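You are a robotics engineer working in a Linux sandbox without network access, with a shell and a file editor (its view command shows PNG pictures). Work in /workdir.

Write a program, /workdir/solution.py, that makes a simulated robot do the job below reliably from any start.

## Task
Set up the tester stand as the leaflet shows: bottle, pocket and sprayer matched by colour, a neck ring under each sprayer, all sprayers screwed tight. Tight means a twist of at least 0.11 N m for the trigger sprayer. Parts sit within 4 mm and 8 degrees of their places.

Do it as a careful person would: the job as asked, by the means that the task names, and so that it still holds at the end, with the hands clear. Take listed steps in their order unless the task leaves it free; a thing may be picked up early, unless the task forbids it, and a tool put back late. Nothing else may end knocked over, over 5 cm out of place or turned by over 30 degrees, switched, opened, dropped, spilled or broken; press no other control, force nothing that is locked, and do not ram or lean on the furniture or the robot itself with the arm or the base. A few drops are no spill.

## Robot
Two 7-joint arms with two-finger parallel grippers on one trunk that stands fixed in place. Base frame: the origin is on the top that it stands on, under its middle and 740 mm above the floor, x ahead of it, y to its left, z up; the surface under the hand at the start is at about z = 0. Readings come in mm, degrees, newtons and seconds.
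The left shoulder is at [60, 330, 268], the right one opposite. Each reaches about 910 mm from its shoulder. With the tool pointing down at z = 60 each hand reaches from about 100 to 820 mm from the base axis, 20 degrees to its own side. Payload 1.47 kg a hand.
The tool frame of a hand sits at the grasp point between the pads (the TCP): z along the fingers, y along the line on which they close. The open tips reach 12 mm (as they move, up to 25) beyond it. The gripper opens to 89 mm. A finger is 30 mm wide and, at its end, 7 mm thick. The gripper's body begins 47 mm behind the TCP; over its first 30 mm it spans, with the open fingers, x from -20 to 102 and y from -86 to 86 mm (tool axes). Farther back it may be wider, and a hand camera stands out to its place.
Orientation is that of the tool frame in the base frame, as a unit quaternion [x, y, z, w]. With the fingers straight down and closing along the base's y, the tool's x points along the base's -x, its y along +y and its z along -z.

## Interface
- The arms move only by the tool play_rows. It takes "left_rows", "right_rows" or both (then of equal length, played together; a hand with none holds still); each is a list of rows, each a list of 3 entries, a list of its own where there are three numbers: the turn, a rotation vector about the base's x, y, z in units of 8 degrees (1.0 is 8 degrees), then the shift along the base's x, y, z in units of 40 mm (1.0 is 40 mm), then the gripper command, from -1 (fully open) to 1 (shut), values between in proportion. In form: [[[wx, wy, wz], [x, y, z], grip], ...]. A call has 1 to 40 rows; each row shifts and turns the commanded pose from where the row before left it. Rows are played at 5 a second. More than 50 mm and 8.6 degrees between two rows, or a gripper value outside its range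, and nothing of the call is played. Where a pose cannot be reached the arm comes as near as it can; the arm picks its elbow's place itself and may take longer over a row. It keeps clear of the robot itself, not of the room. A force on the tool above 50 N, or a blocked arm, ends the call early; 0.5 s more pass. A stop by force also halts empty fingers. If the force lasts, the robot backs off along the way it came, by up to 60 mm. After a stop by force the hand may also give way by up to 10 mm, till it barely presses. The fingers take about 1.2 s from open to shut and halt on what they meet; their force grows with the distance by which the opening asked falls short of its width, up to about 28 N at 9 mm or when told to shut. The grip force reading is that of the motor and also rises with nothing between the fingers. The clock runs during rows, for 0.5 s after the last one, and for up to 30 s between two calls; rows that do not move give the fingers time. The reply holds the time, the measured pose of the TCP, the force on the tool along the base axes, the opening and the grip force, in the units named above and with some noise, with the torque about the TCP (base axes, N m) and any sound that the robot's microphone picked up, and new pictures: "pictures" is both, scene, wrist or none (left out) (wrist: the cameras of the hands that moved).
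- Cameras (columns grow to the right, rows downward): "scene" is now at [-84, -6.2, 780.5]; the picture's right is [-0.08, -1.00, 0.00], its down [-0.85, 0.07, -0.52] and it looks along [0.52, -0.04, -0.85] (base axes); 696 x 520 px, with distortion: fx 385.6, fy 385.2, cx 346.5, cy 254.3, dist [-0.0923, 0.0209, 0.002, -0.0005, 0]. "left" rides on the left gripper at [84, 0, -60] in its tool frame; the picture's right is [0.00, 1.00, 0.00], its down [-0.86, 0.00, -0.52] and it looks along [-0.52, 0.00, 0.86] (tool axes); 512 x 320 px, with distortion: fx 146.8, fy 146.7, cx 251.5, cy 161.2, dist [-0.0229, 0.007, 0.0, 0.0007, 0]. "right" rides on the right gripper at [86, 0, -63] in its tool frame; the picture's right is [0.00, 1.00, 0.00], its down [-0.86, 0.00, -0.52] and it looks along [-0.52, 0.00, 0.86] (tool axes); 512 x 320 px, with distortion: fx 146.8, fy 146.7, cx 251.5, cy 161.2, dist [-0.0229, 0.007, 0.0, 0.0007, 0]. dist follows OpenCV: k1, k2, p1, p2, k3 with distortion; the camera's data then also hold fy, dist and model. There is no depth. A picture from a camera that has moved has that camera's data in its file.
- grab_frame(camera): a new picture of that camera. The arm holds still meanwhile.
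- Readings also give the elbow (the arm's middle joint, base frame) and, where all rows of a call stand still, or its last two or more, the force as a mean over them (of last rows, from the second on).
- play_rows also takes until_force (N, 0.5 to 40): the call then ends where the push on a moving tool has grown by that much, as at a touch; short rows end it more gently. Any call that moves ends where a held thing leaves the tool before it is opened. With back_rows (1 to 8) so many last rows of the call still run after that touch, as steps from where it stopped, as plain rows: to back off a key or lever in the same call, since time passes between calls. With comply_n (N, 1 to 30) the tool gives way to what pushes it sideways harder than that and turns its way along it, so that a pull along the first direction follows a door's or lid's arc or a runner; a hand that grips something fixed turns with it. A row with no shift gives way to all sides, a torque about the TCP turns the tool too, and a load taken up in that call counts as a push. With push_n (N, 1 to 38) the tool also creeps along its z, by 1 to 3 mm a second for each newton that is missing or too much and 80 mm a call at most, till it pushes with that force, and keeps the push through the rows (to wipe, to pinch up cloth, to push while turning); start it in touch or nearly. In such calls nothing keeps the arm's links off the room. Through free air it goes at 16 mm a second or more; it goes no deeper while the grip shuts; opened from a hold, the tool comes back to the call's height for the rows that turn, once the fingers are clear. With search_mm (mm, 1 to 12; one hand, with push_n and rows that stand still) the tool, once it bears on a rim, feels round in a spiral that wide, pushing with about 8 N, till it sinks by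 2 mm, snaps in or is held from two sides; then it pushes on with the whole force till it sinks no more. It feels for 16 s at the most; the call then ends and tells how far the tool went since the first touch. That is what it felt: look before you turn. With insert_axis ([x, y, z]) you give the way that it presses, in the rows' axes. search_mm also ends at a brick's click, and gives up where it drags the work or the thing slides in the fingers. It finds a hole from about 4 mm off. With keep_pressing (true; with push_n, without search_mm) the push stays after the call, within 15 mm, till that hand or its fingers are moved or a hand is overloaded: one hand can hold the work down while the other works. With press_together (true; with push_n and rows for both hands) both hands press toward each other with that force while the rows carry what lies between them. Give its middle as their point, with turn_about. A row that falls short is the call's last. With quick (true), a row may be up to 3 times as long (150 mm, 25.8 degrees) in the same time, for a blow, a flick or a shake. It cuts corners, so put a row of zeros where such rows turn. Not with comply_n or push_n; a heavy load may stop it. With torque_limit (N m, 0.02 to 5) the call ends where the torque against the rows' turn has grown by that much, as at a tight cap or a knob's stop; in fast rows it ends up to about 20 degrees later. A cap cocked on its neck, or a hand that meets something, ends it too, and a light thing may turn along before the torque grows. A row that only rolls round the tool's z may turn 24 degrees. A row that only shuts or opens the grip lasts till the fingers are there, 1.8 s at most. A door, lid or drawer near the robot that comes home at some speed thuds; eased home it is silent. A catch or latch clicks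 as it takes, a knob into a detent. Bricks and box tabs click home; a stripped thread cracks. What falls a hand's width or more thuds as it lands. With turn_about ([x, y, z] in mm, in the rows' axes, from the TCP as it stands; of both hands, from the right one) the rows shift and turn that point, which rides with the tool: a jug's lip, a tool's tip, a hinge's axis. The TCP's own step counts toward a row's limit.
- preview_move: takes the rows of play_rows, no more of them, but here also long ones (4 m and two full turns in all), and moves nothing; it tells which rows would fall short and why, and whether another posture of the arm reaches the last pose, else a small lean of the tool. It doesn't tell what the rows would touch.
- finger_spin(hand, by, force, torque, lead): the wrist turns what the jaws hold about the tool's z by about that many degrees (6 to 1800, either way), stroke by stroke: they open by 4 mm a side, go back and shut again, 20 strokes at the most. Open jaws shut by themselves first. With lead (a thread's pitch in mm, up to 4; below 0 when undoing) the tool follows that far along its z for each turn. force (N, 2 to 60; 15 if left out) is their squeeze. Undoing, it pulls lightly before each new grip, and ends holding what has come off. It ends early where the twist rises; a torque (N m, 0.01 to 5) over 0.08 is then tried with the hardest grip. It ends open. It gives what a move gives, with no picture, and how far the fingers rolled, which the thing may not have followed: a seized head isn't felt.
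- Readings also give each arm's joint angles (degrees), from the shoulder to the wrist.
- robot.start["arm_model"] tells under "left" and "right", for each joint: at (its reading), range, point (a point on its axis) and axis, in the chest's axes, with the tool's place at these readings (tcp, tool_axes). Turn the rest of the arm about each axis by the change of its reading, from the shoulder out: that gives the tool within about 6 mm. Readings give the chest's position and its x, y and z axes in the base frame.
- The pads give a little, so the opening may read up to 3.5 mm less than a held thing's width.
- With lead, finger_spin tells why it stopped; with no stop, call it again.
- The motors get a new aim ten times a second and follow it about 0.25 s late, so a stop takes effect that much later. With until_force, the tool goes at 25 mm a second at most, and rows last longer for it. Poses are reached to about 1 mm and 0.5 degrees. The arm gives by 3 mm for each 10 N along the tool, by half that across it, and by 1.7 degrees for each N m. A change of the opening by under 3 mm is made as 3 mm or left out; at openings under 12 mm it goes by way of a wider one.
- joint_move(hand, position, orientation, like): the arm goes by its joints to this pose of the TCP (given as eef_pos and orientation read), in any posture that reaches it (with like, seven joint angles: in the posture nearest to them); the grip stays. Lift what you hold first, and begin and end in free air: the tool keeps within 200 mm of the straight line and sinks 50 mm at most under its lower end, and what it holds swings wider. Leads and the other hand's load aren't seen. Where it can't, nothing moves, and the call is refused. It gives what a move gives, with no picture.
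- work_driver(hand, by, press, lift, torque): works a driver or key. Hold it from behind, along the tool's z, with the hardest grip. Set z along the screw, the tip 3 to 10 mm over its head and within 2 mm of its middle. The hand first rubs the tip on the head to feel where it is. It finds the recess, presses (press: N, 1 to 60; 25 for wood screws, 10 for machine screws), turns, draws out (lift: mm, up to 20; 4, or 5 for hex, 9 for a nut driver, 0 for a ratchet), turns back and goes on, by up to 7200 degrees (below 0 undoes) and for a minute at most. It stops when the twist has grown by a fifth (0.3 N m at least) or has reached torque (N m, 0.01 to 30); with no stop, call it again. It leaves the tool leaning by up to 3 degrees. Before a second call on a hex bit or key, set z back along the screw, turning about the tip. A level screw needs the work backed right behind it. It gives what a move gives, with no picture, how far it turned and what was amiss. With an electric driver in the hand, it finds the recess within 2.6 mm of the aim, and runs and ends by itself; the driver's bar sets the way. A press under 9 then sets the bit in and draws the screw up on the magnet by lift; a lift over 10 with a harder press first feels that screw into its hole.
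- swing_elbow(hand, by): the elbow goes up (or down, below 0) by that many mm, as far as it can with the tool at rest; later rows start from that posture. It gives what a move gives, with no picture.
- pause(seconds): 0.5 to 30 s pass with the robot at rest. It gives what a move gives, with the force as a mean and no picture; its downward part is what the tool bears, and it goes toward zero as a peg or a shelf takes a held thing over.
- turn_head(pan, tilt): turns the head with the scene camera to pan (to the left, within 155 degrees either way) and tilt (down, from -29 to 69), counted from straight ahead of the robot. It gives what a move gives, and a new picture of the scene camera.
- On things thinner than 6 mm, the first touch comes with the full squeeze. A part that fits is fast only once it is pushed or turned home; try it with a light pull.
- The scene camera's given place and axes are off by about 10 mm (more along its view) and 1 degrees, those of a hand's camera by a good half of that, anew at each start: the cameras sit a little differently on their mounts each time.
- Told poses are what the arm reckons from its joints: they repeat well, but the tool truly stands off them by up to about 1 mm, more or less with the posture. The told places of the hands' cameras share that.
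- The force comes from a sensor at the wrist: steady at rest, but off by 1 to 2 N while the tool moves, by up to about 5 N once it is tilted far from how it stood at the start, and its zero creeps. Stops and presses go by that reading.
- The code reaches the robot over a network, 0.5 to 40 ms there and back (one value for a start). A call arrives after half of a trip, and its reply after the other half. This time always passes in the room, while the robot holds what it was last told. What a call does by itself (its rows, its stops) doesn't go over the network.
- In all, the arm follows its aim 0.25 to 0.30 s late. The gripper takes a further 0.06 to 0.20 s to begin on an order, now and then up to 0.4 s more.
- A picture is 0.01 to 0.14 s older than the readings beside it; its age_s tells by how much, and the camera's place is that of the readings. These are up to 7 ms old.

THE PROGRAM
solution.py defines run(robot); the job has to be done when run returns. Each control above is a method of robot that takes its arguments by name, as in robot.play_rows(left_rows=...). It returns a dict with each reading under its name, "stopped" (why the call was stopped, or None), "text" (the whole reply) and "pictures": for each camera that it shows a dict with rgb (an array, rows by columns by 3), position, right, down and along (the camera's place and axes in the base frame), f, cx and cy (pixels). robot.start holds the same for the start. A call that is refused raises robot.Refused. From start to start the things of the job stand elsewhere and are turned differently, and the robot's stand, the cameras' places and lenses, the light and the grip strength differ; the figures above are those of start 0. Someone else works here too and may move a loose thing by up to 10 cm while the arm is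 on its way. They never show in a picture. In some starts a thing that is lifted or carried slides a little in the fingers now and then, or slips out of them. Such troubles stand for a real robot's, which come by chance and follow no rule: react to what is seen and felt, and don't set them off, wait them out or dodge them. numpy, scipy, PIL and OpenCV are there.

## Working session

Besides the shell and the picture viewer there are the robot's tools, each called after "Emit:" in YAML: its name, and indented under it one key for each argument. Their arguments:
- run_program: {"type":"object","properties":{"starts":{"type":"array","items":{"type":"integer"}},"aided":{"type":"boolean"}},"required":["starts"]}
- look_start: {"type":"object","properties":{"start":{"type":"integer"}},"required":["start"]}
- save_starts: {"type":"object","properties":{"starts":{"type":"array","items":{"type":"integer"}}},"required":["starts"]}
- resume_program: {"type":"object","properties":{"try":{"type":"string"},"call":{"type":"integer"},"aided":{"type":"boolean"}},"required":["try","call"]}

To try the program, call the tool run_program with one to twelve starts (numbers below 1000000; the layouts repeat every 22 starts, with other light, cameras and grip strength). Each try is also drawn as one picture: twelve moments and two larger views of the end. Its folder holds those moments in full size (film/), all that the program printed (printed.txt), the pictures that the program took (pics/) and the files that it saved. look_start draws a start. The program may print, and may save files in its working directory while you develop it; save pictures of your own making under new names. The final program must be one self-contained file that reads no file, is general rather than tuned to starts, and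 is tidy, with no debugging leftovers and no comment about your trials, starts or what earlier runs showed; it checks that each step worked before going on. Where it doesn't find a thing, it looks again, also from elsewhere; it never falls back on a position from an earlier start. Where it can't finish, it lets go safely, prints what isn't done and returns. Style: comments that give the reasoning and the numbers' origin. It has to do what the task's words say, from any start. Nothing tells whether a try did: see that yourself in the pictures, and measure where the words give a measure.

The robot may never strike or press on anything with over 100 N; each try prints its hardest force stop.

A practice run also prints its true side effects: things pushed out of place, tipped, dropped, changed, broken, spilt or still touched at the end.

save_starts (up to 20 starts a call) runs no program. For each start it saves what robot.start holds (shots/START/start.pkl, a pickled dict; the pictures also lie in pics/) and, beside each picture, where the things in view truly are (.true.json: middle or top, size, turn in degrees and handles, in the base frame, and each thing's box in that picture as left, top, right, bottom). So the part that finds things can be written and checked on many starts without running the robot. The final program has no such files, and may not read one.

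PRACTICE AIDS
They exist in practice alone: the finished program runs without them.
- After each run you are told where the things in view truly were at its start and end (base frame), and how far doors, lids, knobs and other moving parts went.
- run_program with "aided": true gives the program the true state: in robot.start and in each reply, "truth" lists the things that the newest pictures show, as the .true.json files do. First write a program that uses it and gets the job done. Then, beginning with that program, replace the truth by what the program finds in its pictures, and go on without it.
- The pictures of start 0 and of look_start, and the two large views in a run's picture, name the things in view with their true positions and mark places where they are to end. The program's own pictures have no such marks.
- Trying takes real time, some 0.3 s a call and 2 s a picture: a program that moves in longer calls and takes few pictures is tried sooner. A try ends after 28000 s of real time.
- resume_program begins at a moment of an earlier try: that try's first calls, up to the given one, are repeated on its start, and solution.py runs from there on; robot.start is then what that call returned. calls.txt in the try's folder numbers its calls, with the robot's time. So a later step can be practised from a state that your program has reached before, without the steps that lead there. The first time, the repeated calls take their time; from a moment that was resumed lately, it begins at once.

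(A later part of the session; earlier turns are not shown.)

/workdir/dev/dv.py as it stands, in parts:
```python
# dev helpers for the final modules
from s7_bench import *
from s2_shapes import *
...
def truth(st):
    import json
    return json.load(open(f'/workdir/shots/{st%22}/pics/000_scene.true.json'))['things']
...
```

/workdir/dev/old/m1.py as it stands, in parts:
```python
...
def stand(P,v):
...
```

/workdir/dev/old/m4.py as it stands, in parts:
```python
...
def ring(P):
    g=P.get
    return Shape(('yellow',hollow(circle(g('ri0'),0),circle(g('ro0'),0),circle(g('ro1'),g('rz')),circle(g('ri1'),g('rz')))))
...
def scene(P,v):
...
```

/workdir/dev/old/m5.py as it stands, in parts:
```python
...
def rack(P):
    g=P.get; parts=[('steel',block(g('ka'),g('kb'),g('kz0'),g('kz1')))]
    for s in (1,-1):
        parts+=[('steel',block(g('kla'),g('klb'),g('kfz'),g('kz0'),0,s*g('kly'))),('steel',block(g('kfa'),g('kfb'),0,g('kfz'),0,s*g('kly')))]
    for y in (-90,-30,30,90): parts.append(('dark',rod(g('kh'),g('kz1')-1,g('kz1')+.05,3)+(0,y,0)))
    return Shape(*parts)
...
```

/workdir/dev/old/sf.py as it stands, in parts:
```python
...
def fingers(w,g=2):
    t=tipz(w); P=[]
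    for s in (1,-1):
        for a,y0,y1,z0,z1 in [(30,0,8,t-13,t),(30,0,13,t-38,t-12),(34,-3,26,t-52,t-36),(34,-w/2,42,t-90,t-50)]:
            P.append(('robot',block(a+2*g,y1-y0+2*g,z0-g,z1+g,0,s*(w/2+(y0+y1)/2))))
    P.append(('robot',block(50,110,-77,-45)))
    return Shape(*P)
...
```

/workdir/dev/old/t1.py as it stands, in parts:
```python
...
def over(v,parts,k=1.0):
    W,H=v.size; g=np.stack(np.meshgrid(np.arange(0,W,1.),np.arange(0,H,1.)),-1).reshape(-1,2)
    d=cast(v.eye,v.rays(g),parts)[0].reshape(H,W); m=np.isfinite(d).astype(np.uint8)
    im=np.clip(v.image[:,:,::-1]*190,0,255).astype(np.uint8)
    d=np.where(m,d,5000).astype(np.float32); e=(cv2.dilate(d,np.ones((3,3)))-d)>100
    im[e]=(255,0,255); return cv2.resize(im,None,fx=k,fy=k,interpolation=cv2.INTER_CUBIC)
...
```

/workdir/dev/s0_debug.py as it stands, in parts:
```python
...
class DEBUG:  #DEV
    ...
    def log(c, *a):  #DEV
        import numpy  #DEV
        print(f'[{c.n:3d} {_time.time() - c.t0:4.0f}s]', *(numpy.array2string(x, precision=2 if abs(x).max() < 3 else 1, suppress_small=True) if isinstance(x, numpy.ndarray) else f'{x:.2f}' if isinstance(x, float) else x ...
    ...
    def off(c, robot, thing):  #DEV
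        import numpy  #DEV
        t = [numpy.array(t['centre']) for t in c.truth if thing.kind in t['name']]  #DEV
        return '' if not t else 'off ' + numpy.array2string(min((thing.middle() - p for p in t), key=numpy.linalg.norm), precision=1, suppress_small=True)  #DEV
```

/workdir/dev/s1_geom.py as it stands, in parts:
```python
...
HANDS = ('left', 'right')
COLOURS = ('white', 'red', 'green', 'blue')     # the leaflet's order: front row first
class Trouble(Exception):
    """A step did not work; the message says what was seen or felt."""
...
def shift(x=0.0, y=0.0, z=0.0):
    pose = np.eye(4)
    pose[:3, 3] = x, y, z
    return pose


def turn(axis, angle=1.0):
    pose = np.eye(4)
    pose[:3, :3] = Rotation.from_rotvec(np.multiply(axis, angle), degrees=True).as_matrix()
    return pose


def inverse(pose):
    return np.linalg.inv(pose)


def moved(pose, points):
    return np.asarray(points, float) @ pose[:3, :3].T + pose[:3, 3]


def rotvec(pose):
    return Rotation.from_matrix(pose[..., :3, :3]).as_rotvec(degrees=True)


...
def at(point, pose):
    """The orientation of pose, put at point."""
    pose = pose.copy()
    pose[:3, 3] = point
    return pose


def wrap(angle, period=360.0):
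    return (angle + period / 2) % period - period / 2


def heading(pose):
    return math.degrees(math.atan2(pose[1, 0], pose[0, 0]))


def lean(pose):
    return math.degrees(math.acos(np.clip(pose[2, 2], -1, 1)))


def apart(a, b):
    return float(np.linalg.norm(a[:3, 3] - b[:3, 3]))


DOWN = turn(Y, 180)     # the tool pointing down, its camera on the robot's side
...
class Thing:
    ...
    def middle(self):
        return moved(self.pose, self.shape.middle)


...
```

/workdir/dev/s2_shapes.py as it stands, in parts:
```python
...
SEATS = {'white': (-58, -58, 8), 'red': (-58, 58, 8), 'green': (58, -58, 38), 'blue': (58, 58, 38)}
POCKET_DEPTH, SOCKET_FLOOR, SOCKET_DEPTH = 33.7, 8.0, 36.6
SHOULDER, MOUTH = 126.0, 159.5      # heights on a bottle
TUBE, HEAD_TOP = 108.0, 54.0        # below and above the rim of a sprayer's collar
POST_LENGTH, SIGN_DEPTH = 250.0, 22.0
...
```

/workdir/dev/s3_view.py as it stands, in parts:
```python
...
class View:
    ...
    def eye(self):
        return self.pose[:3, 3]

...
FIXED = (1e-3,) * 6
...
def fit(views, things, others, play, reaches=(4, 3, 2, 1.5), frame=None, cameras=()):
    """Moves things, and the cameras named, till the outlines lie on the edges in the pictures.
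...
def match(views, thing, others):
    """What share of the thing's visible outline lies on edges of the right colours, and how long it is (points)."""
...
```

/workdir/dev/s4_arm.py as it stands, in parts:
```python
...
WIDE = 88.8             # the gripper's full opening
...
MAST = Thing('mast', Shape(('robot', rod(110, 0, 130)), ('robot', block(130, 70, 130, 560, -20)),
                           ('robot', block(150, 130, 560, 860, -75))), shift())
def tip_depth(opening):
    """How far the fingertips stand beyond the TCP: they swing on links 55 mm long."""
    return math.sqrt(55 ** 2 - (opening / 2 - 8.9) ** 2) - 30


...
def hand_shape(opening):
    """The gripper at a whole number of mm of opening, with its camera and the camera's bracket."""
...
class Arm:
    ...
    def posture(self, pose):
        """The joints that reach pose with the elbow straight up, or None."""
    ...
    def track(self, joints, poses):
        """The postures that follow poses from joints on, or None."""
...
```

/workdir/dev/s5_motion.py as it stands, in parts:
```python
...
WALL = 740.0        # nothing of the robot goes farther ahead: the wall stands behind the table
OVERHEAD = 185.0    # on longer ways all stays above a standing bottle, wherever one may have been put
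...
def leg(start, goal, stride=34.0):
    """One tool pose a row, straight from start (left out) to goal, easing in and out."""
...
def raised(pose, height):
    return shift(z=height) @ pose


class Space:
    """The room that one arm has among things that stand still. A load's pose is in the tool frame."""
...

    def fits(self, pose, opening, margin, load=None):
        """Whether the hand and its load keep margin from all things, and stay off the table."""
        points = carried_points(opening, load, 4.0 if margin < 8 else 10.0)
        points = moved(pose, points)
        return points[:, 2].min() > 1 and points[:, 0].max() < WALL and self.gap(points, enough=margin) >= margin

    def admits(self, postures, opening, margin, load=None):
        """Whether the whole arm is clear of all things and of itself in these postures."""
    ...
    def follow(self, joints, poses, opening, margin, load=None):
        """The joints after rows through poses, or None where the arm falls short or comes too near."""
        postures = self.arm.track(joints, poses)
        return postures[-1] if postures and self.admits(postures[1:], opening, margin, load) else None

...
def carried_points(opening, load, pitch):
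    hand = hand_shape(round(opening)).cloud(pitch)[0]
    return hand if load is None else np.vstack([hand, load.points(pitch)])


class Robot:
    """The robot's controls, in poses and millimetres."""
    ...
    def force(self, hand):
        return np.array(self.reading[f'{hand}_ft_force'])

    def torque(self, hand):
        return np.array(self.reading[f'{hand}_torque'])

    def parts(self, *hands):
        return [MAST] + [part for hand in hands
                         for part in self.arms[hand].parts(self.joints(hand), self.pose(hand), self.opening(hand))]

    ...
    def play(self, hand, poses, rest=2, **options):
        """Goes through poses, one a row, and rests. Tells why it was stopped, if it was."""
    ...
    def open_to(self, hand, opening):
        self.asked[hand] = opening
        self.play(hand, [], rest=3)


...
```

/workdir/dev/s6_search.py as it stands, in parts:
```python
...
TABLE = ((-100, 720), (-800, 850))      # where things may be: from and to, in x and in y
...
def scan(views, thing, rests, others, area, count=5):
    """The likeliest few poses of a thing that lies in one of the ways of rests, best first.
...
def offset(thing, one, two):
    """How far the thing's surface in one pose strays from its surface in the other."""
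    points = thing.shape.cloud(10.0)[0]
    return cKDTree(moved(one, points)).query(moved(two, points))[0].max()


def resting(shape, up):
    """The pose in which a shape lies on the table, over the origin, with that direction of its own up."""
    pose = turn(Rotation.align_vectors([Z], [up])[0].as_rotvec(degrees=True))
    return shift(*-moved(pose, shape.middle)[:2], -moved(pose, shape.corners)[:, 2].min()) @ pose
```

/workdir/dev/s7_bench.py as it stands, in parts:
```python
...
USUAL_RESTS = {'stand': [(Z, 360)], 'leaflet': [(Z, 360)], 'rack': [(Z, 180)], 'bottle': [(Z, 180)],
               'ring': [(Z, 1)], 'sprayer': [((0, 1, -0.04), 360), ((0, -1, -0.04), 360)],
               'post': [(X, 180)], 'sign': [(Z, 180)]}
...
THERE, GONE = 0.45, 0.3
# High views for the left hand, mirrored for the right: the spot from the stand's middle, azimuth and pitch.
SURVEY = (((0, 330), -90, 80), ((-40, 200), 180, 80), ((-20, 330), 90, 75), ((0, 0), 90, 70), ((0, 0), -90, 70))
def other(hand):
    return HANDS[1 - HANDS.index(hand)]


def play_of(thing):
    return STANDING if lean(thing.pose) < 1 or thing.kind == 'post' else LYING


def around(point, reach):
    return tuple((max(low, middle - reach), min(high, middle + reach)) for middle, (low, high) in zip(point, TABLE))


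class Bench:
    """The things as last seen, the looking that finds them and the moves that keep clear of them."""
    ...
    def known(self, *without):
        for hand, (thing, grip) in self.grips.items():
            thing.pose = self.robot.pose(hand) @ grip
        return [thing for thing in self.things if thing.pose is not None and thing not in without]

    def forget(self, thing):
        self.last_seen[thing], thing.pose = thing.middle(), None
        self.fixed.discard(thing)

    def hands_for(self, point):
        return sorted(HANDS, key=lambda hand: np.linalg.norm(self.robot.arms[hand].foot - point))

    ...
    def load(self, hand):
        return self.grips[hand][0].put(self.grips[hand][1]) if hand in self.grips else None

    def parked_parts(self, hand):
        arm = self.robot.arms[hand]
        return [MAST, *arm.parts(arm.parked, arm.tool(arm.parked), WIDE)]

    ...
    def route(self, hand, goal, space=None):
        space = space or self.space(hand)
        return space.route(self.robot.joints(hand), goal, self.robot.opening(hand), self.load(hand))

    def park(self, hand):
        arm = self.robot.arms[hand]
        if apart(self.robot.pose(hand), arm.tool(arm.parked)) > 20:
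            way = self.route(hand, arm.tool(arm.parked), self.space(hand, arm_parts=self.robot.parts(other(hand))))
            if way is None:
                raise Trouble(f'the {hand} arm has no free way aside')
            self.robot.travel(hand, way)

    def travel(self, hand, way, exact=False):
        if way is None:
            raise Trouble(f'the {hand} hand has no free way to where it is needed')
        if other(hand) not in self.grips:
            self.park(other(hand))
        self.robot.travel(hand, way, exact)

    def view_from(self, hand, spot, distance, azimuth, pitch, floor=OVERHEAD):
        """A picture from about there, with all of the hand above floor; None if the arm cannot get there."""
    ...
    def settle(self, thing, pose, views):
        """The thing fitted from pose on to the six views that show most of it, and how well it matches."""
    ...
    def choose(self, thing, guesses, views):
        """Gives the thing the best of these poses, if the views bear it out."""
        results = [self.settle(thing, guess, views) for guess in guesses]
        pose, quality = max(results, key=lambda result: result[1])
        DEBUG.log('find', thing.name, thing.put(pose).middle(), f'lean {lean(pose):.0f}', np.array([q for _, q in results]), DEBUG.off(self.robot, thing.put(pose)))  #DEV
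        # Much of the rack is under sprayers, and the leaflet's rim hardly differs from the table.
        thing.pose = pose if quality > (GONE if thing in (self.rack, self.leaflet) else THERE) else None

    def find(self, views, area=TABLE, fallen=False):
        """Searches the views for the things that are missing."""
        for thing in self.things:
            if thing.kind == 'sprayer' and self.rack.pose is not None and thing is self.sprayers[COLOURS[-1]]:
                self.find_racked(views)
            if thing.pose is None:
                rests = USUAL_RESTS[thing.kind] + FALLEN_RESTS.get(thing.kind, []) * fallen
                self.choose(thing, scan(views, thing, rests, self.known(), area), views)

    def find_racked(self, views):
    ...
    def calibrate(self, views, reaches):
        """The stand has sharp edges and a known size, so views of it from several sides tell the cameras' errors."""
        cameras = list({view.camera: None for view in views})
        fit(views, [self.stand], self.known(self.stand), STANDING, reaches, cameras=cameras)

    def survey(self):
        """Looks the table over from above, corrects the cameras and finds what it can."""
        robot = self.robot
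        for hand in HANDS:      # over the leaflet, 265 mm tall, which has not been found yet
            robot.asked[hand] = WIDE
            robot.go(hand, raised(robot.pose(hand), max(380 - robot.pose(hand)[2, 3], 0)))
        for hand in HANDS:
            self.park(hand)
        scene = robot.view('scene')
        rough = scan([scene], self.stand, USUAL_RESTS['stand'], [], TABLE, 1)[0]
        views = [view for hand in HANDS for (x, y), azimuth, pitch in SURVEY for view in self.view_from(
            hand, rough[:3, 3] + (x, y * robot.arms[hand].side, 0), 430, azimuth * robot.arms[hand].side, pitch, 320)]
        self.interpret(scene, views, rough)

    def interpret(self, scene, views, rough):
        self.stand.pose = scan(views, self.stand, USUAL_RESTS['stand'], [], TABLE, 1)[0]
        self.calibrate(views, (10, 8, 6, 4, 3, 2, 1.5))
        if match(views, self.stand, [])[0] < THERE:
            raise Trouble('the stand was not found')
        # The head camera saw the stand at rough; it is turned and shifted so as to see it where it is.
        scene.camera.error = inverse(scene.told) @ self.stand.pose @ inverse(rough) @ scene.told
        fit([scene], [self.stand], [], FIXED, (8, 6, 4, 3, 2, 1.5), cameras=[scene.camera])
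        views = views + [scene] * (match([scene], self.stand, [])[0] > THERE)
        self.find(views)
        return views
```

```bash
cd /workdir/dev; python - <<'E'
s=open('s7_bench.py').read()
s=s.replace("""        # Much of the rack is under sprayers, and the leaflet's rim hardly differs from the table.
        thing.pose = pose if quality > (GONE if thing in (self.rack, self.leaflet) else THERE) else None
""","""        # Much of the rack may be under sprayers that are not yet known.
        thing.pose = pose if quality > (GONE if thing is self.rack else THERE) else None
""").replace("""                self.choose(thing, scan(views, thing, rests, self.known(), area), views)
""","""                # The scan tells the leaflet's yaw poorly, so more of its guesses are tried.
                count = 24 if thing is self.leaflet else 5
                self.choose(thing, scan(views, thing, rests, self.known(), area, count), views)
""")
a=s.index("        self.interpret(scene, views, rough)")
s=s[:a]+'''        self.stand.pose = scan(views, self.stand, USUAL_RESTS['stand'], [], TABLE, 1)[0]
        self.calibrate(views, (10, 8, 6, 4, 3, 2, 1.5))
        if match(views, self.stand, [])[0] < THERE:
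            raise Trouble('the stand was not found')
        # The head camera saw the stand at rough; it is turned and shifted so as to see it where it is.
        scene.camera.error = inverse(scene.told) @ self.stand.pose @ inverse(rough) @ scene.told
        fit([scene], [self.stand], [], FIXED, (8, 6, 4, 3, 2, 1.5), cameras=[scene.camera])
        self.find(views + [scene])
        # Only near views tell a camera's shift from its tilt.
        for hand in reversed(HANDS):
            for azimuth, pitch in ((180, 60), (0, 75)):
                views += self.view_from(hand, self.stand.pose[:3, 3], 230, azimuth, pitch,
                                        90 if len(self.known()) == len(self.things) else OVERHEAD)
        self.calibrate(views, (4, 3, 2, 1.5))
        fit([scene], [self.stand], [], FIXED, cameras=[scene.camera])
        for thing in self.known(self.stand):
            thing.pose = self.settle(thing, thing.pose, views + [scene])[0]
        DEBUG.log('stand', self.stand.pose[:3, 3], heading(self.stand.pose), *[np.r_[c.error[:3, 3], rotvec(c.error) * 10] for c in robot.cameras.values()])  #DEV

    def seek(self, thing):
        """Looks for a missing thing from three sides: where it last was, under the rack, then all over."""
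        spots = [self.last_seen[thing]] if thing in self.last_seen else []
        spots += [self.rack.middle()] if self.rack.pose is not None else []
        for spot in spots + [np.array([330.0, y, 0]) for y in (0, -300, 300, -560, 600)]:
            spot, views = np.r_[np.clip(spot[0], 150, 560), spot[1], 20], []
            if thing.pose is None:
                hand = self.hands_for(spot)[0]
                for azimuth in (70, 180, -70):
                    views += self.view_from(hand, spot, 320, azimuth, 60)
            if views:
                self.find(views, around(spot, 350), fallen=True)
        if thing.pose is None:
            raise Trouble(f'the {thing.name} was not found')

    def refresh(self, view, target):
        """Brings the loose things in a new picture up to date; tells whether all were where they had been."""
        lost = []
        for thing in self.known(*self.fixed, *(held for held, _ in self.grips.values())):
            seen, others = thing.put(thing.pose), self.known(thing)
            if thing is target or match([view], thing, others)[1] > 80:
                fit([view], [seen], others, np.minimum(play_of(thing), (5, 5, 0.7, 1.5, 1.5, 5)), (5, 4, 3, 2, 1.5))
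                quality = match([view], seen, others)[0]
                DEBUG.log('  see', thing.name, seen.middle() - thing.middle(), quality, DEBUG.off(self.robot, seen)) if thing is target or quality < 0.4 else 0  #DEV
                if quality < (THERE if thing is target else GONE):
                    lost.append(thing)
                elif thing is target:
                    thing.pose = seen.pose
        for thing in lost:
            self.forget(thing)
        if lost:
            self.find([view], around(target.middle() if target.pose is not None else self.last_seen[target], 250))
        return not lost

    def measure(self, hand, views):
        """Finds how the held thing sits in the fingers, where it may have slid or swung; tells whether it was seen."""
        thing, grip = self.grips[hand]
        tool, others, results = self.robot.pose(hand), self.known(thing), []
        for slide in SLIDES:
            seen = thing.put(tool @ twist(slide) @ grip)
            fit(views, [seen], others, IN_HAND, (6, 4, 3, 2, 1.5), frame=tool @ shift(z=10))
            results.append((match(views, seen, others)[0], seen.pose))
            if results[-1][0] > 0.62:
                break
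        quality, pose = max(results, key=lambda result: result[0])
        DEBUG.log('  held', thing.name, (inverse(tool) @ pose)[:3, 3] - grip[:3, 3], rotvec(inverse(tool) @ pose @ inverse(grip)), quality, len(results), DEBUG.off(self.robot, thing.put(pose)))  #DEV
        if quality > GONE:
            self.grips[hand] = thing, inverse(tool) @ pose
        return quality > GONE
'''
s=s.replace('''# High views for''','''# The pads fix a held thing along their closing line; it can slide across them and swing between them.
IN_HAND = (2, 0.7, 2, 1, 2, 2)
SLIDES = [np.zeros(6)] + [np.eye(6)[axis] * amount for axis, amounts in (
    (2, (6, 12)), (4, (8, -8, 18, -18, 30, -30)), (0, (6, -6)), (3, (12, -12)), (5, (12, -12))) for amount in amounts]
# High views for''')
open('s7_bench.py','w').write(s)
E
cat > s8_hands.py <<'E'
from s7_bench import *  #DEV

# ---------------------------------------------------------------- picking up and handing over

Grasp = collections.namedtuple('Grasp', 'pose width cost')      # the tool's pose in the thing's frame
Pick = collections.namedtuple('Pick', 'hand grasp opening')
BACK = shift(z=-80)     # from here the hand camera has the grasp point in the middle of its picture
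# How far each kind goes down from where it first meets its place.
ENTRY = {'bottle': POCKET_DEPTH, 'ring': MOUTH - SHOULDER, 'sprayer': TUBE + 3, 'post': SOCKET_DEPTH,
         'sign': SIGN_DEPTH}
HOVER = 12.0


def grasps_at(contact, approach, closing, width, beyond, cost=0.0, yaws=(0,), tilts=(0,)):
    """Grasps whose fingertips go beyond contact, turned about the thing's z and tilted about the closing line."""
    grasps = []
    for yaw, tilt, side in itertools.product(yaws, tilts, (1, -1)):
        axes = np.eye(4)
        axes[:3, :3] = np.c_[np.cross(closing, approach) * side, closing * side, approach]
        pose = turn(Z, yaw) @ at(contact, axes) @ turn(Y, tilt) @ shift(z=beyond - tip_depth(width))
        grasps.append(Grasp(pose, width, cost + abs(tilt) / 20))
    return grasps


@functools.cache
def grasps_of(kind):
    """The first line of each kind is the grasp from above with which it is put in place."""
    if kind == 'bottle':
        return (grasps_at(Z * 140, -Z, Y, 24, 12, yaws=range(0, 180, 15))
                + grasps_at(Z * 55, X, Y, 63.4, 12, yaws=(0, 180), tilts=(0, 25, -25))
                + grasps_at(Z * 55, Y, X, 42, 12, yaws=(0, 180), tilts=(0, 25, -25)))
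    if kind == 'ring':
        return (grasps_at(Z * 9, -Z, Y, 40, 6, yaws=range(0, 180, 15), tilts=(0,))
                + grasps_at(Z * 9, Z, Y, 40.7, 5, yaws=range(0, 180, 15))
                + grasps_at(Z * 6, X, Y, 40, 8, 1, yaws=range(0, 360, 15)))
    if kind == 'sprayer':
        # With the camera at the nozzle's end, the trigger would hide the tube.
        grasps = [grasp for grasp in grasps_at(Z * 41, -Z, Y, 26, 12) if grasp.pose[0, 0] > 0]
        for z, yaw, beyond in itertools.product((-30, -55, -80), (0, 20, -20, 35, -35), (12, 6)):
            grasps += grasps_at(Z * z, Y, X, 4.2, beyond, abs(yaw) / 15 - z / 50 + 6 / beyond,
                                (yaw, yaw + 180), (0, 20, -20, 40, -40))
        return grasps
    if kind == 'post':
        grasps = [grasp for end in (1, -1) for grasp in grasps_at(Z * 110 * end, -Z * end, Y, 16, 18, yaws=(0, 90))]
        for z in (0, 35, -35, 70, -70):
            grasps += grasps_at(Z * z, X, Y, 16, 5, abs(z) / 40, range(0, 360, 90))
        return grasps
    return grasps_at(Z * 75, -Z, X, 4.6, 16) + grasps_at(Z * 12, X, Y, 24.7, 7, yaws=(0, 180), tilts=(0, 20, -20))


def points_down(tool, within):
    return lean(tool) > 180 - within


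class Hands:
    """Gets a thing into a hand that can put it in its place."""

    def __init__(self, bench):
        self.bench, self.robot = bench, bench.robot

    # ------------------------------------------------------------ planning

    def picks(self, hand, thing):
        """The ways in which a hand can pick the thing up, best first."""
        arm, space, ranked = self.robot.arms[hand], self.bench.space(hand, thing), []
        for grasp in grasps_of(thing.kind):
            tool = thing.pose @ grasp.pose
            if not points_down(tool, 50) or moved(tool, carried_points(grasp.width, None, 4.0))[:, 2].min() < 2.3:
                continue
            joints = arm.posture(tool)
            for spare in () if joints is None else (22, 12):
                opening = min(grasp.width + spare, WIDE)
                gap = space.gap(moved(tool, carried_points(opening, None, 4.0)), enough=12)
                if gap > 3.5:
                    cost = grasp.cost + 15 / min(gap, 12) + 20 / spare + (joints[6] / 130) ** 2
                    ranked.append((cost, Pick(hand, grasp, opening)))
        start = self.robot.joints(hand)
        for _, pick in sorted(ranked, key=lambda entry: entry[0]):
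            tool = thing.pose @ pick.grasp.pose
            way = self.bench.space(hand).route(start, tool @ BACK, pick.opening)
            if way and space.follow(way.joints, leg(tool @ BACK, tool), pick.opening, 3) is not None:
                yield pick

    def placement(self, hand, thing, grip, goals):
        """Of the poses in which the thing may end, the one that this hand and grip reach most easily. Or None."""
        arm, options = self.robot.arms[hand], []
        for goal in goals:
            tool = goal @ inverse(grip)
            above = raised(tool, ENTRY[thing.kind] + HOVER)
            joints = arm.posture(above) if points_down(tool, 40) else None
            if joints is not None:
                options.append((abs(joints[6]), joints, leg(above, tool), goal))
        for _, joints, poses, goal in sorted(options, key=lambda option: option[0]):
            space = self.bench.space(hand, thing, arm_parts=self.bench.parked_parts(other(hand)))
            if arm.track(joints, poses) and space.admits([joints], 40, 2):
                return goal
        return None

    def meetings(self, giver, thing, grip, opening, goals):
        """Ways for the other hand to take the thing over and place it, as (the giver's pose, the taker's pick)."""
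        bench, taker, arms = self.bench, other(giver), self.robot.arms
        alone = Space(arms[taker], [Thing('hand', hand_shape(round(opening)), inverse(grip))])
        picks = [Pick(taker, grasp, grasp.width + 24) for grasp in grasps_of(thing.kind)
                 if any(points_down(goal @ grasp.pose, 10) for goal in goals)]
        picks = [pick for pick in picks if alone.fits(pick.grasp.pose, pick.opening, 4, table=False)
                 and self.placement(taker, thing, inverse(pick.grasp.pose), goals) is not None]
        space = bench.space(giver, thing)
        for place, pick in itertools.product(MEETING_PLACES if picks else (), picks[:8]):
            # The two tools make a V, each leaning toward its own side, with the giver's camera uppermost.
            tools = inverse(grip), pick.grasp.pose
            half = math.acos(np.clip(tools[0][:3, 2] @ tools[1][:3, 2], -1, 1)) / 2
            wanted = [(0, -arms[hand].side * math.sin(half), -math.cos(half)) for hand in (giver, taker)]
            square = turn(Rotation.align_vectors(wanted + [Z], [tools[0][:3, 2], tools[1][:3, 2], tools[0][:3, 0]],
                                                 (1, 1, 0.01))[0].as_rotvec(degrees=True))
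            for swing in MEETING_SWINGS:
                pose = shift(*place) @ swing @ square @ shift(*-(tools[0] + tools[1])[:3, 3] / 2)
                give, take = (pose @ tool for tool in tools)
                giving, ready = arms[giver].posture(give), arms[taker].posture(take @ BACK)
                if giving is None or ready is None or not space.admits([giving], opening, 20, thing.put(grip)):
                    continue
                room = bench.space(taker, thing, arm_parts=[MAST, *arms[giver].parts(giving, give, opening)])
                if (room.follow(ready, leg(take @ BACK, take), pick.opening, 4) is not None
                        and arms[giver].track(giving, leg(give, give @ BACK))):
                    yield give, pick

    def choose(self, things, goals):
        """The thing and pick that lead to one of goals in the fewest steps."""
        options = [(thing, pick) for thing in things for hand in self.bench.hands_for(thing.middle())
                   for pick in itertools.islice(self.picks(hand, thing), 8)]
        for thing, pick in options:
            if self.placement(pick.hand, thing, inverse(pick.grasp.pose), goals) is not None:
                return thing, pick
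        for thing, pick in options:
            if any(self.meetings(pick.hand, thing, inverse(pick.grasp.pose), pick.grasp.width, goals)):
                return thing, pick
        if not options:
            raise Trouble(f'no hand can get at the {things[0].name}')
        return options[0]

    def way_out(self, hand, thing):
        """Where to go, just off the table, before rising: a sprayer may lie partly under the rack."""
        space, lifted = self.bench.space(hand), raised(self.robot.pose(hand), 10)
        if lean(thing.pose) < 30:
            return lifted
        points, options = carried_points(self.robot.opening(hand), self.bench.load(hand), 4.0), []
        for distance, azimuth in [(0, 0), *itertools.product((40, 80, 130), range(0, 360, 30))]:
            aside = shift(*moved(turn(Z, azimuth), X * distance)) @ lifted
            poses = leg(lifted, aside, 8) + leg(aside, raised(aside, 170), 12)
            if space.arm.track(self.robot.joints(hand), poses[::3]):
                gaps = space.tree.query(np.vstack([moved(pose, points) for pose in poses]), distance_upper_bound=6)[0]
                options.append((np.sum(np.maximum(6 - gaps, 0) ** 2) + distance / 2, aside))
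        DEBUG.log('  way out', sorted((round(c), (a - lifted)[:2, 3].round().tolist()) for c, a in options)[:3])  #DEV
        return min(options, key=lambda option: option[0])[1] if options else lifted

    # ------------------------------------------------------------ doing

    def grip(self, hand, thing, grasp):
        """Goes in from BACK, the last of it by touch, and shuts the fingers."""
        robot, tool = self.robot, thing.pose @ grasp.pose
        robot.go(hand, tool @ shift(z=-42), exact=True)
        if robot.play(hand, leg(robot.pose(hand), tool), until_force=5) and apart(robot.pose(hand), tool) > 3:
            robot.go(hand, tool @ BACK)
            raise Trouble(f'the {hand} hand touched something on its way to the {thing.name}')
        opening = robot.asked[hand]
        robot.open_to(hand, max(grasp.width - 12, 0))       # 9 mm short of the width gives the full force
        DEBUG.log('  gripped', thing.name, robot.opening(hand), robot.force(hand), (inverse(robot.pose(hand)) @ tool)[:3, 3])  #DEV
        # The pads give by up to 3.5 mm.
        if not max(grasp.width - 5, 0.5) < robot.opening(hand) < grasp.width + 4:
            robot.open_to(hand, opening)
            robot.go(hand, tool @ BACK)
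            raise Trouble(f'the {hand} hand did not get hold of the {thing.name}')
        grip = inverse(robot.pose(hand)) @ thing.pose
        # Shutting, the pads draw the thing to the middle between them.
        self.bench.grips[hand] = thing, shift(y=-(grip @ grasp.pose)[1, 3]) @ grip

    def pick_up(self, things, goals):
        """Picks up one of things and tells with which hand. It looks again on arrival, as things get moved."""
        bench, robot = self.bench, self.robot
        for _ in range(4):
            for thing in things:
                if thing.pose is None:
                    bench.seek(thing)
            thing, (hand, grasp, opening) = self.choose(things, goals)
            DEBUG.tag = 'pick'; DEBUG.log('pick', thing.name, hand, (thing.pose @ grasp.pose)[:3, 3], f'tilt {180 - lean(thing.pose @ grasp.pose):.0f}', opening, grasp.cost)  #DEV
            planned, robot.asked[hand] = thing.pose, opening
            bench.travel(hand, bench.space(hand).route(robot.joints(hand), planned @ grasp.pose @ BACK, opening))
            if (bench.refresh(robot.view(hand), thing) and offset(thing, planned, thing.pose) < 10
                    and bench.space(hand, thing).fits(thing.pose @ grasp.pose, opening, 2)):
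                break
        else:
            raise Trouble(f'the {thing.name} was never where it had been seen')
        self.rest = thing.pose
        self.grip(hand, thing, grasp)
        aside = self.way_out(hand, thing)
        robot.go(hand, raised(robot.pose(hand), 10))
        if apart(robot.pose(hand), aside) > 5 and robot.play(hand, leg(robot.pose(hand), aside), until_force=8):
            raise Trouble(f'the {thing.name} caught on something')
        if thing.kind == 'sprayer' and lean(thing.pose) < 30:       # its tube hangs in the rack
            robot.go(hand, raised(robot.pose(hand), TUBE + 5))
        return hand

    def let_go(self, hand, spare=20):
        thing, _ = self.bench.grips[hand]
        self.bench.known()
        del self.bench.grips[hand]
        self.robot.open_to(hand, min(self.robot.opening(hand) + spare, WIDE))
        self.robot.go(hand, self.robot.pose(hand) @ shift(z=-60))
        return thing

    def hand_over(self, giver, goals):
        """Tells whether there was a way."""
        bench, robot, taker = self.bench, self.robot, other(giver)
        thing, grip = bench.grips[giver]
        for give, pick in self.meetings(giver, thing, grip, robot.opening(giver), goals):
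            way = bench.route(giver, give)
            if way:
                break
        else:
            return False
        DEBUG.tag = 'over'; DEBUG.log('hand over', thing.name, give[:3, 3], way.joints)  #DEV
        bench.travel(giver, way)
        robot.asked[taker] = pick.opening
        for _ in range(3):
            ready = robot.pose(giver) @ inverse(inverse(bench.grips[giver][1])) @ pick.grasp.pose @ BACK
            bench.travel(taker, bench.space(taker).route(robot.joints(taker), ready, pick.opening))
            if not bench.measure(giver, [robot.view(taker)]):
                raise Trouble(f'the {thing.name} is not to be seen in the {giver} hand')
            bench.known()
            if apart(thing.pose @ pick.grasp.pose @ BACK, ready) < 10:
                break
        self.grip(taker, thing, pick.grasp)
        self.let_go(giver)
        bench.park(giver)
        return True

    def set_down(self, hand, near):
        """Puts the held thing on a free spot of the table, lying as it did when it was picked up."""
        bench, robot = self.bench, self.robot
        thing, grip = bench.grips[hand]
        space, rest = bench.space(hand), resting(thing.shape, self.rest[2, :3])
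        spots = itertools.product(range(140, 580, 40), range(-520, 560, 40))
        for spot, yaw in itertools.product(sorted(spots, key=lambda spot: math.dist(spot, near)), range(0, 360, 45)):
            pose = shift(*spot) @ turn(Z, yaw) @ rest
            tool = pose @ inverse(grip)
            way = space.gap(thing.put(pose).points(), enough=50) > 45 and bench.route(hand, raised(tool, 25), space)
            if way:
                DEBUG.log('set down', thing.name, pose[:3, 3])  #DEV
                bench.travel(hand, way)
                robot.play(hand, leg(robot.pose(hand), tool), until_force=4)
                self.let_go(hand)
                return
        raise Trouble(f'there is no free spot for the {thing.name}')

    def fetch(self, things, goals):
        """Gives the hand that holds one of things, and the pose among goals in which it can put it."""
        bench = self.bench
        for _ in range(5):
            hand = next(iter(bench.grips), None) or self.pick_up(things, goals)
            goal = self.placement(hand, *bench.grips[hand], goals)
            if goal is not None:
                return hand, goal
            if not self.hand_over(hand, goals):
                self.set_down(hand, (260, 0))       # where both hands reach with ease
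        raise Trouble(f'no hand gets the {things[0].name} to its place')


# Hand-overs are made low and in front of the stand if there is room, so that little can fall far.
MEETING_PLACES = [(x, y, z) for z in (200, 280, 360, 440) for x in (240, 320, 420) for y in (0, -110, 110)]
MEETING_SWINGS = [turn(Z, yaw) @ turn(Y, -pitch) @ turn(X, roll)
                  for pitch in (0, 30, -30, 60) for yaw, roll in ((0, 0), (0, 20), (0, -20), (25, 0), (-25, 0))]
E
cat > s9_job.py <<'E'
from s8_hands import *  #DEV

# ---------------------------------------------------------------- the job

THREAD = 1080.0         # three turns from where the thread takes to the end, so the nozzle ends as it began
TIGHT = 0.17            # N m: half as much again as the task asks; the seal gives about 0.2 before the hard stop
SCREWED = MOUTH - 12    # the height of a tight sprayer's collar on its bottle
HALF_TURNS = [turn(Z, yaw) for yaw in (0, 180)]
ALIKE = {'bottle': HALF_TURNS, 'sign': HALF_TURNS, 'ring': [turn(Z, yaw) for yaw in range(0, 360, 15)],
         'post': [turn(Z, yaw) @ turn(X, flip) for yaw in range(0, 360, 90) for flip in (0, 180)],
         # Tightening turns the bottle some 3 degrees in its pocket's play; the sprayer starts ahead by that.
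         'sprayer': [turn(Z, 3)]}
SEATED = (1.5, 1.5, 0.3, 0.5, 0.5, 2)       # how far a thing that is in place may be from where it is thought


class Job:
    def __init__(self, controls):
        self.robot = Robot(controls)
        self.bench = Bench(self.robot)
        self.hands = Hands(self.bench)

    def line_up(self, hand, host, seat, height):
        """Brings the held thing to height over its seat on host; gives the tool's pose for the seat itself.

        Both are measured in one picture, so that most of the camera's error drops out.
        """
        bench, robot = self.bench, self.robot
        seen = host.put(host.pose)
        for _ in range(3):
            above = raised(seen.pose @ seat, height) @ inverse(bench.grips[hand][1])
            if apart(robot.pose(hand), above) > 25:
                bench.travel(hand, bench.route(hand, above), exact=True)
            else:
                robot.go(hand, above, exact=True)
            view = robot.view(hand)
            if not bench.measure(hand, [view]):
                raise Trouble(f'the {bench.grips[hand][0].name} is not to be seen in the {hand} hand')
            seen.pose = host.pose
            fit([view], [seen], bench.known(host), SEATED)
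            thing, grip = bench.grips[hand]
            miss = offset(thing, thing.pose, raised(seen.pose @ seat, height))
            DEBUG.log('  line up', host.name, seen.middle() - host.middle(), match([view], seen, bench.known(host)), 'miss', miss)  #DEV
            if miss < 3:
                break
        tool = seen.pose @ seat @ inverse(grip)
        robot.go(hand, raised(tool, height), exact=True)
        return tool

    def lower(self, hand, tool, force=5):
        """Goes down till it touches, at most 4 mm past tool; tells how far short of tool it ended."""
        robot = self.robot
        robot.play(hand, leg(robot.pose(hand), raised(tool, -4), 5), rest=1, until_force=force)
        DEBUG.log('  lowered', (robot.pose(hand) - tool)[:3, 3], robot.force(hand))  #DEV
        return (robot.pose(hand) - tool)[2, 3]

    def insert(self, hand, host, seat):
        """Brings the held thing down into its seat, feeling for the way in where it lands on a rim."""
        robot, kind = self.robot, self.bench.grips[hand][0].kind
        DEBUG.tag = 'place'  #DEV
        tool = self.line_up(hand, host, seat, ENTRY[kind] + HOVER)
        if kind == 'sprayer':       # first the tube goes into the mouth, then the collar over the neck
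            if self.lower(hand, raised(tool, 20), 4) > 2:
                robot.go(hand, raised(tool, ENTRY[kind] + HOVER))
                raise Trouble("the tube missed the bottle's mouth")
            tool = self.line_up(hand, host, seat, 12)
        if self.lower(hand, tool) > 2.5:
            robot.play(hand, [], rest=5, push_n=8, search_mm=5)
            DEBUG.log('  searched', (robot.pose(hand) - tool)[:3, 3], robot.force(hand))  #DEV
            tool = at((*robot.pose(hand)[:2, 3], tool[2, 3]), tool)
            if (robot.pose(hand) - tool)[2, 3] > 2.5 and self.lower(hand, tool) > 2.5:
                robot.go(hand, raised(tool, ENTRY[kind] + HOVER))
                raise Trouble(f'the {kind} does not go in')

    def roll(self, hand, angle, step, **options):
        """Turns the tool about its own axis; gives how far it got and why it was stopped."""
        start = self.robot.pose(hand)
        count = math.ceil(abs(angle) / step)
        stopped = self.robot.play(hand, [start @ turn(Z, angle * (k + 1) / count) for k in range(count)], **options)
        return angle + wrap(heading(inverse(start) @ self.robot.pose(hand)) - angle), stopped

    def screw(self, hand, bottle):
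        """Screws the held sprayer on in strokes. Its head is oblong, so each new grip is half a turn back."""
        bench, robot, arm = self.bench, self.robot, self.robot.arms[hand]
        sprayer, grip = bench.grips[hand]
        robot.play(hand, [], rest=4, push_n=5)
        zero, done, shut, top = robot.torque(hand)[2], 0.0, robot.asked[hand], robot.pose(hand)[2, 3]
        while True:
            tool = robot.pose(hand)
            room = 0
            while room < 240 and arm.track(robot.joints(hand), [tool @ turn(Z, a) for a in range(20, room + 41, 20)]):
                room += 20
            last = THREAD + 15 - done <= room
            if room:
                turned, stopped = self.roll(hand, THREAD - 35 - done if last else min(room, THREAD - 60 - done), 12,
                                            push_n=4, torque_limit=0.15)
                done += turned
                DEBUG.log('  stroke', done, (robot.pose(hand)[:3, 3] - (*bottle.pose[:2, 3], top)), robot.force(hand), robot.torque(hand)[2] - zero, robot.joints(hand)[6], (stopped or '')[:60])  #DEV
                if last or stopped:
                    break
            tool = robot.pose(hand)
            robot.open_to(hand, 50)
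            robot.go(hand, raised(tool, 32))
            self.roll(hand, -180, 22)
            robot.go(hand, at((*bottle.pose[:2, 3], tool[2, 3]), turn(Z, heading(tool) + 180) @ DOWN @ turn(Z, 180)), exact=True)
            robot.open_to(hand, shut)
            grip = turn(Z, 180) @ grip
            bench.grips[hand] = sprayer, grip
        # A stop by torque backs off again, so the end is felt for in small steps.
        twist = 0.0
        while twist < TIGHT and done < THREAD + 15:
            done += self.roll(hand, 8 if twist < 0.06 else 4, 4)[0]
            twist = robot.torque(hand)[2] - zero
            DEBUG.log('  tighten', done, twist, heading(robot.pose(hand) @ grip))  #DEV
        if twist < TIGHT:
            raise Trouble(f'the {sprayer.name} did not get tight')

    def put(self, things, host, seat):
        """Puts one of things on its seat, which is given in the host's frame, and checks that it is there."""
        bench, robot, kind = self.bench, self.robot, things[0].kind
        if kind == 'sprayer':
            seat = seat @ turn(Z, 180 * (abs(wrap(heading(host.pose) - heading(bench.stand.pose))) > 90))
        hand, goal = self.hands.fetch(things, [host.pose @ seat @ alike for alike in ALIKE[kind]])
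        self.insert(hand, host, inverse(host.pose) @ goal)
        if kind == 'sprayer':
            self.screw(hand, host)
            goal = at(moved(host.pose, Z * SCREWED), bench.stand.pose)
        thing = self.hands.let_go(hand)
        DEBUG.tag = 'check'  #DEV
        view, thing.pose = robot.view(hand), goal
        fit([view], [thing], bench.known(thing), SEATED)
        quality = match([view], thing, bench.known(thing))[0]
        DEBUG.log('placed', thing.name, thing.middle() - thing.put(goal).middle(), rotvec(thing.pose @ inverse(goal)), quality, DEBUG.off(robot, thing), 't', robot.reading['time'])  #DEV
        if quality < GONE:
            bench.forget(thing)
            raise Trouble(f'the {thing.name} is not in its place')
        bench.fixed.add(thing)

    def work(self):
        bench = self.bench
        bench.survey()
        for colour in COLOURS:
            self.put([bench.bottles[colour]], bench.stand, shift(*SEATS[colour]))
        for colour in reversed(COLOURS):
            bottle = bench.bottles[colour]
            rings = sorted((ring for ring in bench.rings if ring not in bench.fixed),
                           key=lambda ring: 1e4 if ring.pose is None else apart(ring.pose, bottle.pose))
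            self.put(rings, bottle, shift(z=SHOULDER))
        for colour in COLOURS:
            self.put([bench.sprayers[colour]], bench.bottles[colour], shift(z=MOUTH - 3))
        self.put([bench.post], bench.stand, shift(z=SOCKET_FLOOR + POST_LENGTH / 2))
        upright = turn(X, 180 * (lean(bench.post.pose) > 90))
        bench.post.pose = at(bench.post.middle(), bench.stand.pose)
        self.put([bench.sign], bench.post, shift(z=POST_LENGTH / 2 - SIGN_DEPTH))
        for hand in HANDS:
            bench.park(hand)


def run(robot):
    try:
        Job(robot).work()
    except Trouble as trouble:
        print('Not done:', trouble)
E
python - <<'E'
s=open('/workdir/dev/s5_motion.py').read()
s=s.replace('''    def fits(self, pose, opening, margin, load=None):
        """Whether the hand and its load keep margin from all things, and stay off the table."""
        points = carried_points(opening, load, 4.0 if margin < 8 else 10.0)
        points = moved(pose, points)
        return points[:, 2].min() > 1 and points[:, 0].max() < WALL and self.gap(points, enough=margin) >= margin
''','''    def fits(self, pose, opening, margin, load=None, table=True):
        """Whether the hand and its load keep margin from all things, and stay off the table and the wall."""
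        points = moved(pose, carried_points(opening, load, 4.0 if margin < 8 else 10.0))
        inside = points[:, 2].min() > 1 and points[:, 0].max() < WALL
        return (inside or not table) and self.gap(points, enough=margin) >= margin
''')
open('/workdir/dev/s5_motion.py','w').write(s)
s=open('/workdir/dev/s8_hands.py').read()
s=s.replace("robot.pose(giver) @ inverse(inverse(bench.grips[giver][1])) @","robot.pose(giver) @ bench.grips[giver][1] @")
open('/workdir/dev/s8_hands.py','w').write(s)
E
sed -i 's/from s7_bench import \*/from s9_job import */' dv.py
cat > t7.py <<'E'
# offline planning check
from dv import *
import sys
for st in map(int,sys.argv[1:]):
    r,V=load(f'012_start{st}','snap000*')
    P,C=pickle.load(open(f'/tmp/bench{st}.pkl','rb'))
    b=Bench(r); H=Hands(b)
    for x,p in zip(b.things,P): x.pose=p
    T=[t for t in V[0].l.get('truth',[])+truth(st) if 'leaf' in t['name']]
    b.leaflet.pose=shift(T[0]['centre'][0],T[0]['centre'][1],0)@turn(Z,T[0]['yaw']+90)@shift(-94) if T else None
    def go(th,goal):
        t=time.time(); goals=[goal@a for a in ALIKE[th[0].kind]]
        try: x,p=H.choose(th,goals)
        except Trouble as e: print(st,e); th[0].pose=goal; return
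        g=inverse(p.grasp.pose); d=H.placement(p.hand,x,g,goals) is not None
        m=None if d else next(H.meetings(p.hand,x,g,p.grasp.width,goals),None)
        if not d or time.time()-t>6: print(st,x.name,p.hand,'tilt %.0f'%(180-lean(x.pose@p.grasp.pose)),p.opening,'z %.0f'%p.grasp.pose[2,3],'direct' if d else 'RELAY' if m is None else ('over',m[0][:3,3],r.arms[p.hand].posture(m[0])),'%.1fs'%(time.time()-t))
        x.pose=goal; b.fixed.add(x)
    S=b.stand.pose
    for c in COLOURS: go([b.bottles[c]],S@shift(*SEATS[c]))
    for c in COLOURS[::-1]: go(sorted([x for x in b.rings if x not in b.fixed],key=lambda x:apart(x.pose,b.bottles[c].pose)),S@shift(*SEATS[c])@shift(z=126))
    for c in COLOURS: go([b.sprayers[c]],S@shift(*SEATS[c])@shift(z=156))
    go([b.post],S@shift(z=133)); go([b.sign],S@shift(z=236))
E
export OMP_NUM_THREADS=1; (python t7.py 0 2 4 6 > /tmp/o1 2>&1 & python t7.py 9 11 12 15 > /tmp/o2 2>&1; wait); cat /tmp/o1 /tmp/o2; python -c "
from dv import *
r,V=load('012_start0','snap000*'); print(r.arms['left'].limits.T)"
```

```text
0 no hand can get at the ring
0 no hand can get at the ring
0 green sprayer right tilt 1 16.2 z -80 ('over', array([ 240. , -173.2,  177.2]), array([ 21. , -62. ,   0. , 174. ,  27. ,  61.3, -80.7])) 3.6s
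0 blue sprayer right tilt 4 26.2 z -30 ('over', array([ 240. , -150.7,  188.1]), array([ 27.9, -59.3,   0. , 171.7,  25.9,  58.1, 105.9])) 2.2s
0 post right tilt 0 38 z 35 ('over', array([207.6, -40.9, 143.9]), array([  26.9,  -20.5,    0. ,  172.5,   91.7,   64.8, -117.3])) 2.2s
2 no hand can get at the ring
2 red sprayer right tilt 3 26.2 z -55 ('over', array([240. , -43.1, 166.1]), array([ 49.6, -38.2,   0. , 171.6,  72.3,  28.6,  78.8])) 0.7s
2 no hand can get at the green sprayer
2 blue sprayer right tilt 4 26.2 z -55 ('over', array([240. , -42.8, 165.8]), array([  49.4,  -38. ,    0. ,  171.6,   73.4,   28.8, -102.3])) 3.0s
2 post left tilt 0 38 z 0 ('over', array([219.6, -66.2, 165.5]), array([ 76.5, -12.2,   0. , 167.5,  22.7, -21.4, -13.1])) 3.3s
4 red sprayer right tilt 3 26.2 z -55 ('over', array([240. , -43.1, 166.1]), array([ 49.5, -38.1,   0. , 171.6,  72.2,  28.7,  78.9])) 2.9s
4 post right tilt 0 28 z 35 ('over', array([240. , -36.1, 178.2]), array([ 50.4, -39.1,   0. , 170.6,  69.1,  28.7,  83.2])) 1.1s
6 no hand can get at the ring
6 red sprayer right tilt 4 26.2 z -30 ('over', array([ 254.4, -140.8,  174.7]), array([  10.2,  -31.2,    0. ,  161.7,   46.4,   71.4, -129.1])) 4.4s
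6 post left tilt 0 38 z 0 ('over', array([240. , -52.8, 184.1]), array([ 62.2, -17.9,   0. , 150.9,  26.1,  26.8, -49.1])) 2.2s
6 no hand can get at the sign
9 no hand can get at the blue bottle
9 red sprayer right tilt 4 26.2 z -55 ('over', array([240. , -42.8, 165.8]), array([  49.5,  -37.9,    0. ,  171.6,   73.5,   28.7, -102.3])) 2.3s
9 blue sprayer right tilt 19 26.2 z -30 ('over', array([240. , -36.3, 177.1]), array([ 50.5, -38.7,   0. , 170.5,  69.6,  28.5,  82.6])) 3.2s
9 no hand can get at the post
11 no hand can get at the white bottle
11 no hand can get at the ring
11 no hand can get at the ring
11 white sprayer right tilt 4 26.2 z -30 ('over', array([225.6,  79. , 174.9]), array([ 77.3, -11.8,   0. , 163.8,  28.7, -18.3, 161.4])) 3.6s
11 red sprayer right tilt 2 26.2 z -30 ('over', array([225.6,  79. , 174.9]), array([ 77.3, -11.8,   0. , 163.8,  28.7, -18.3, 161.4])) 1.3s
11 green sprayer right tilt 3 26.2 z -30 ('over', array([420. , -40.7, 188.1]), array([ 31.6,  -6.2,   0. , 135.6,  32.5,  41.7,  98.7])) 2.6s
11 post right tilt 0 38 z -35 ('over', array([445.8, -55.3, 153.5]), array([ 17.3,  11.5,   0. , 122.7,  50.5,  64.7,  51.9])) 6.0s
11 no hand can get at the sign
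12 no hand can get at the blue bottle
12 no hand can get at the ring
12 red sprayer right tilt 36 26.2 z -88 ('over', array([240. , -53.7, 153.3]), array([ 12.8,  -7.4,   0. , 174.3, 101.4,  82.2,  12.8])) 3.5s
12 post right tilt 0 38 z 35 ('over', array([240. , -36.1, 178.2]), array([ 50.4, -39. ,   0. , 170.6,  69.1,  28.7,  83.1])) 2.7s
15 no hand can get at the ring
15 white sprayer right tilt 4 26.2 z -55 ('over', array([231.4, -52. , 185.2]), array([ 34.9, -20.1,   0. , 149.1,  41.1,  66.9, 109.6])) 1.5s
15 no hand can get at the red sprayer
15 green sprayer right tilt 20 26.2 z -80 ('over', array([240. , -63.4, 257.6]), array([ 46. , -46.9,   0. , 156.8,  21.2,  53.6, 125.9])) 3.3s
15 post right tilt 0 38 z 0 ('over', array([240. ,  52.8, 184.1]), array([ 62.3, -18. ,   0. , 151. ,  26.1,  26.8, -49.1])) 4.0s
15 no hand can get at the sign
[[-175. -116. -175.   -3. -175.  -95. -175.]
 [ 175.  118.  175.  181.  175.  178.  175.]]
```

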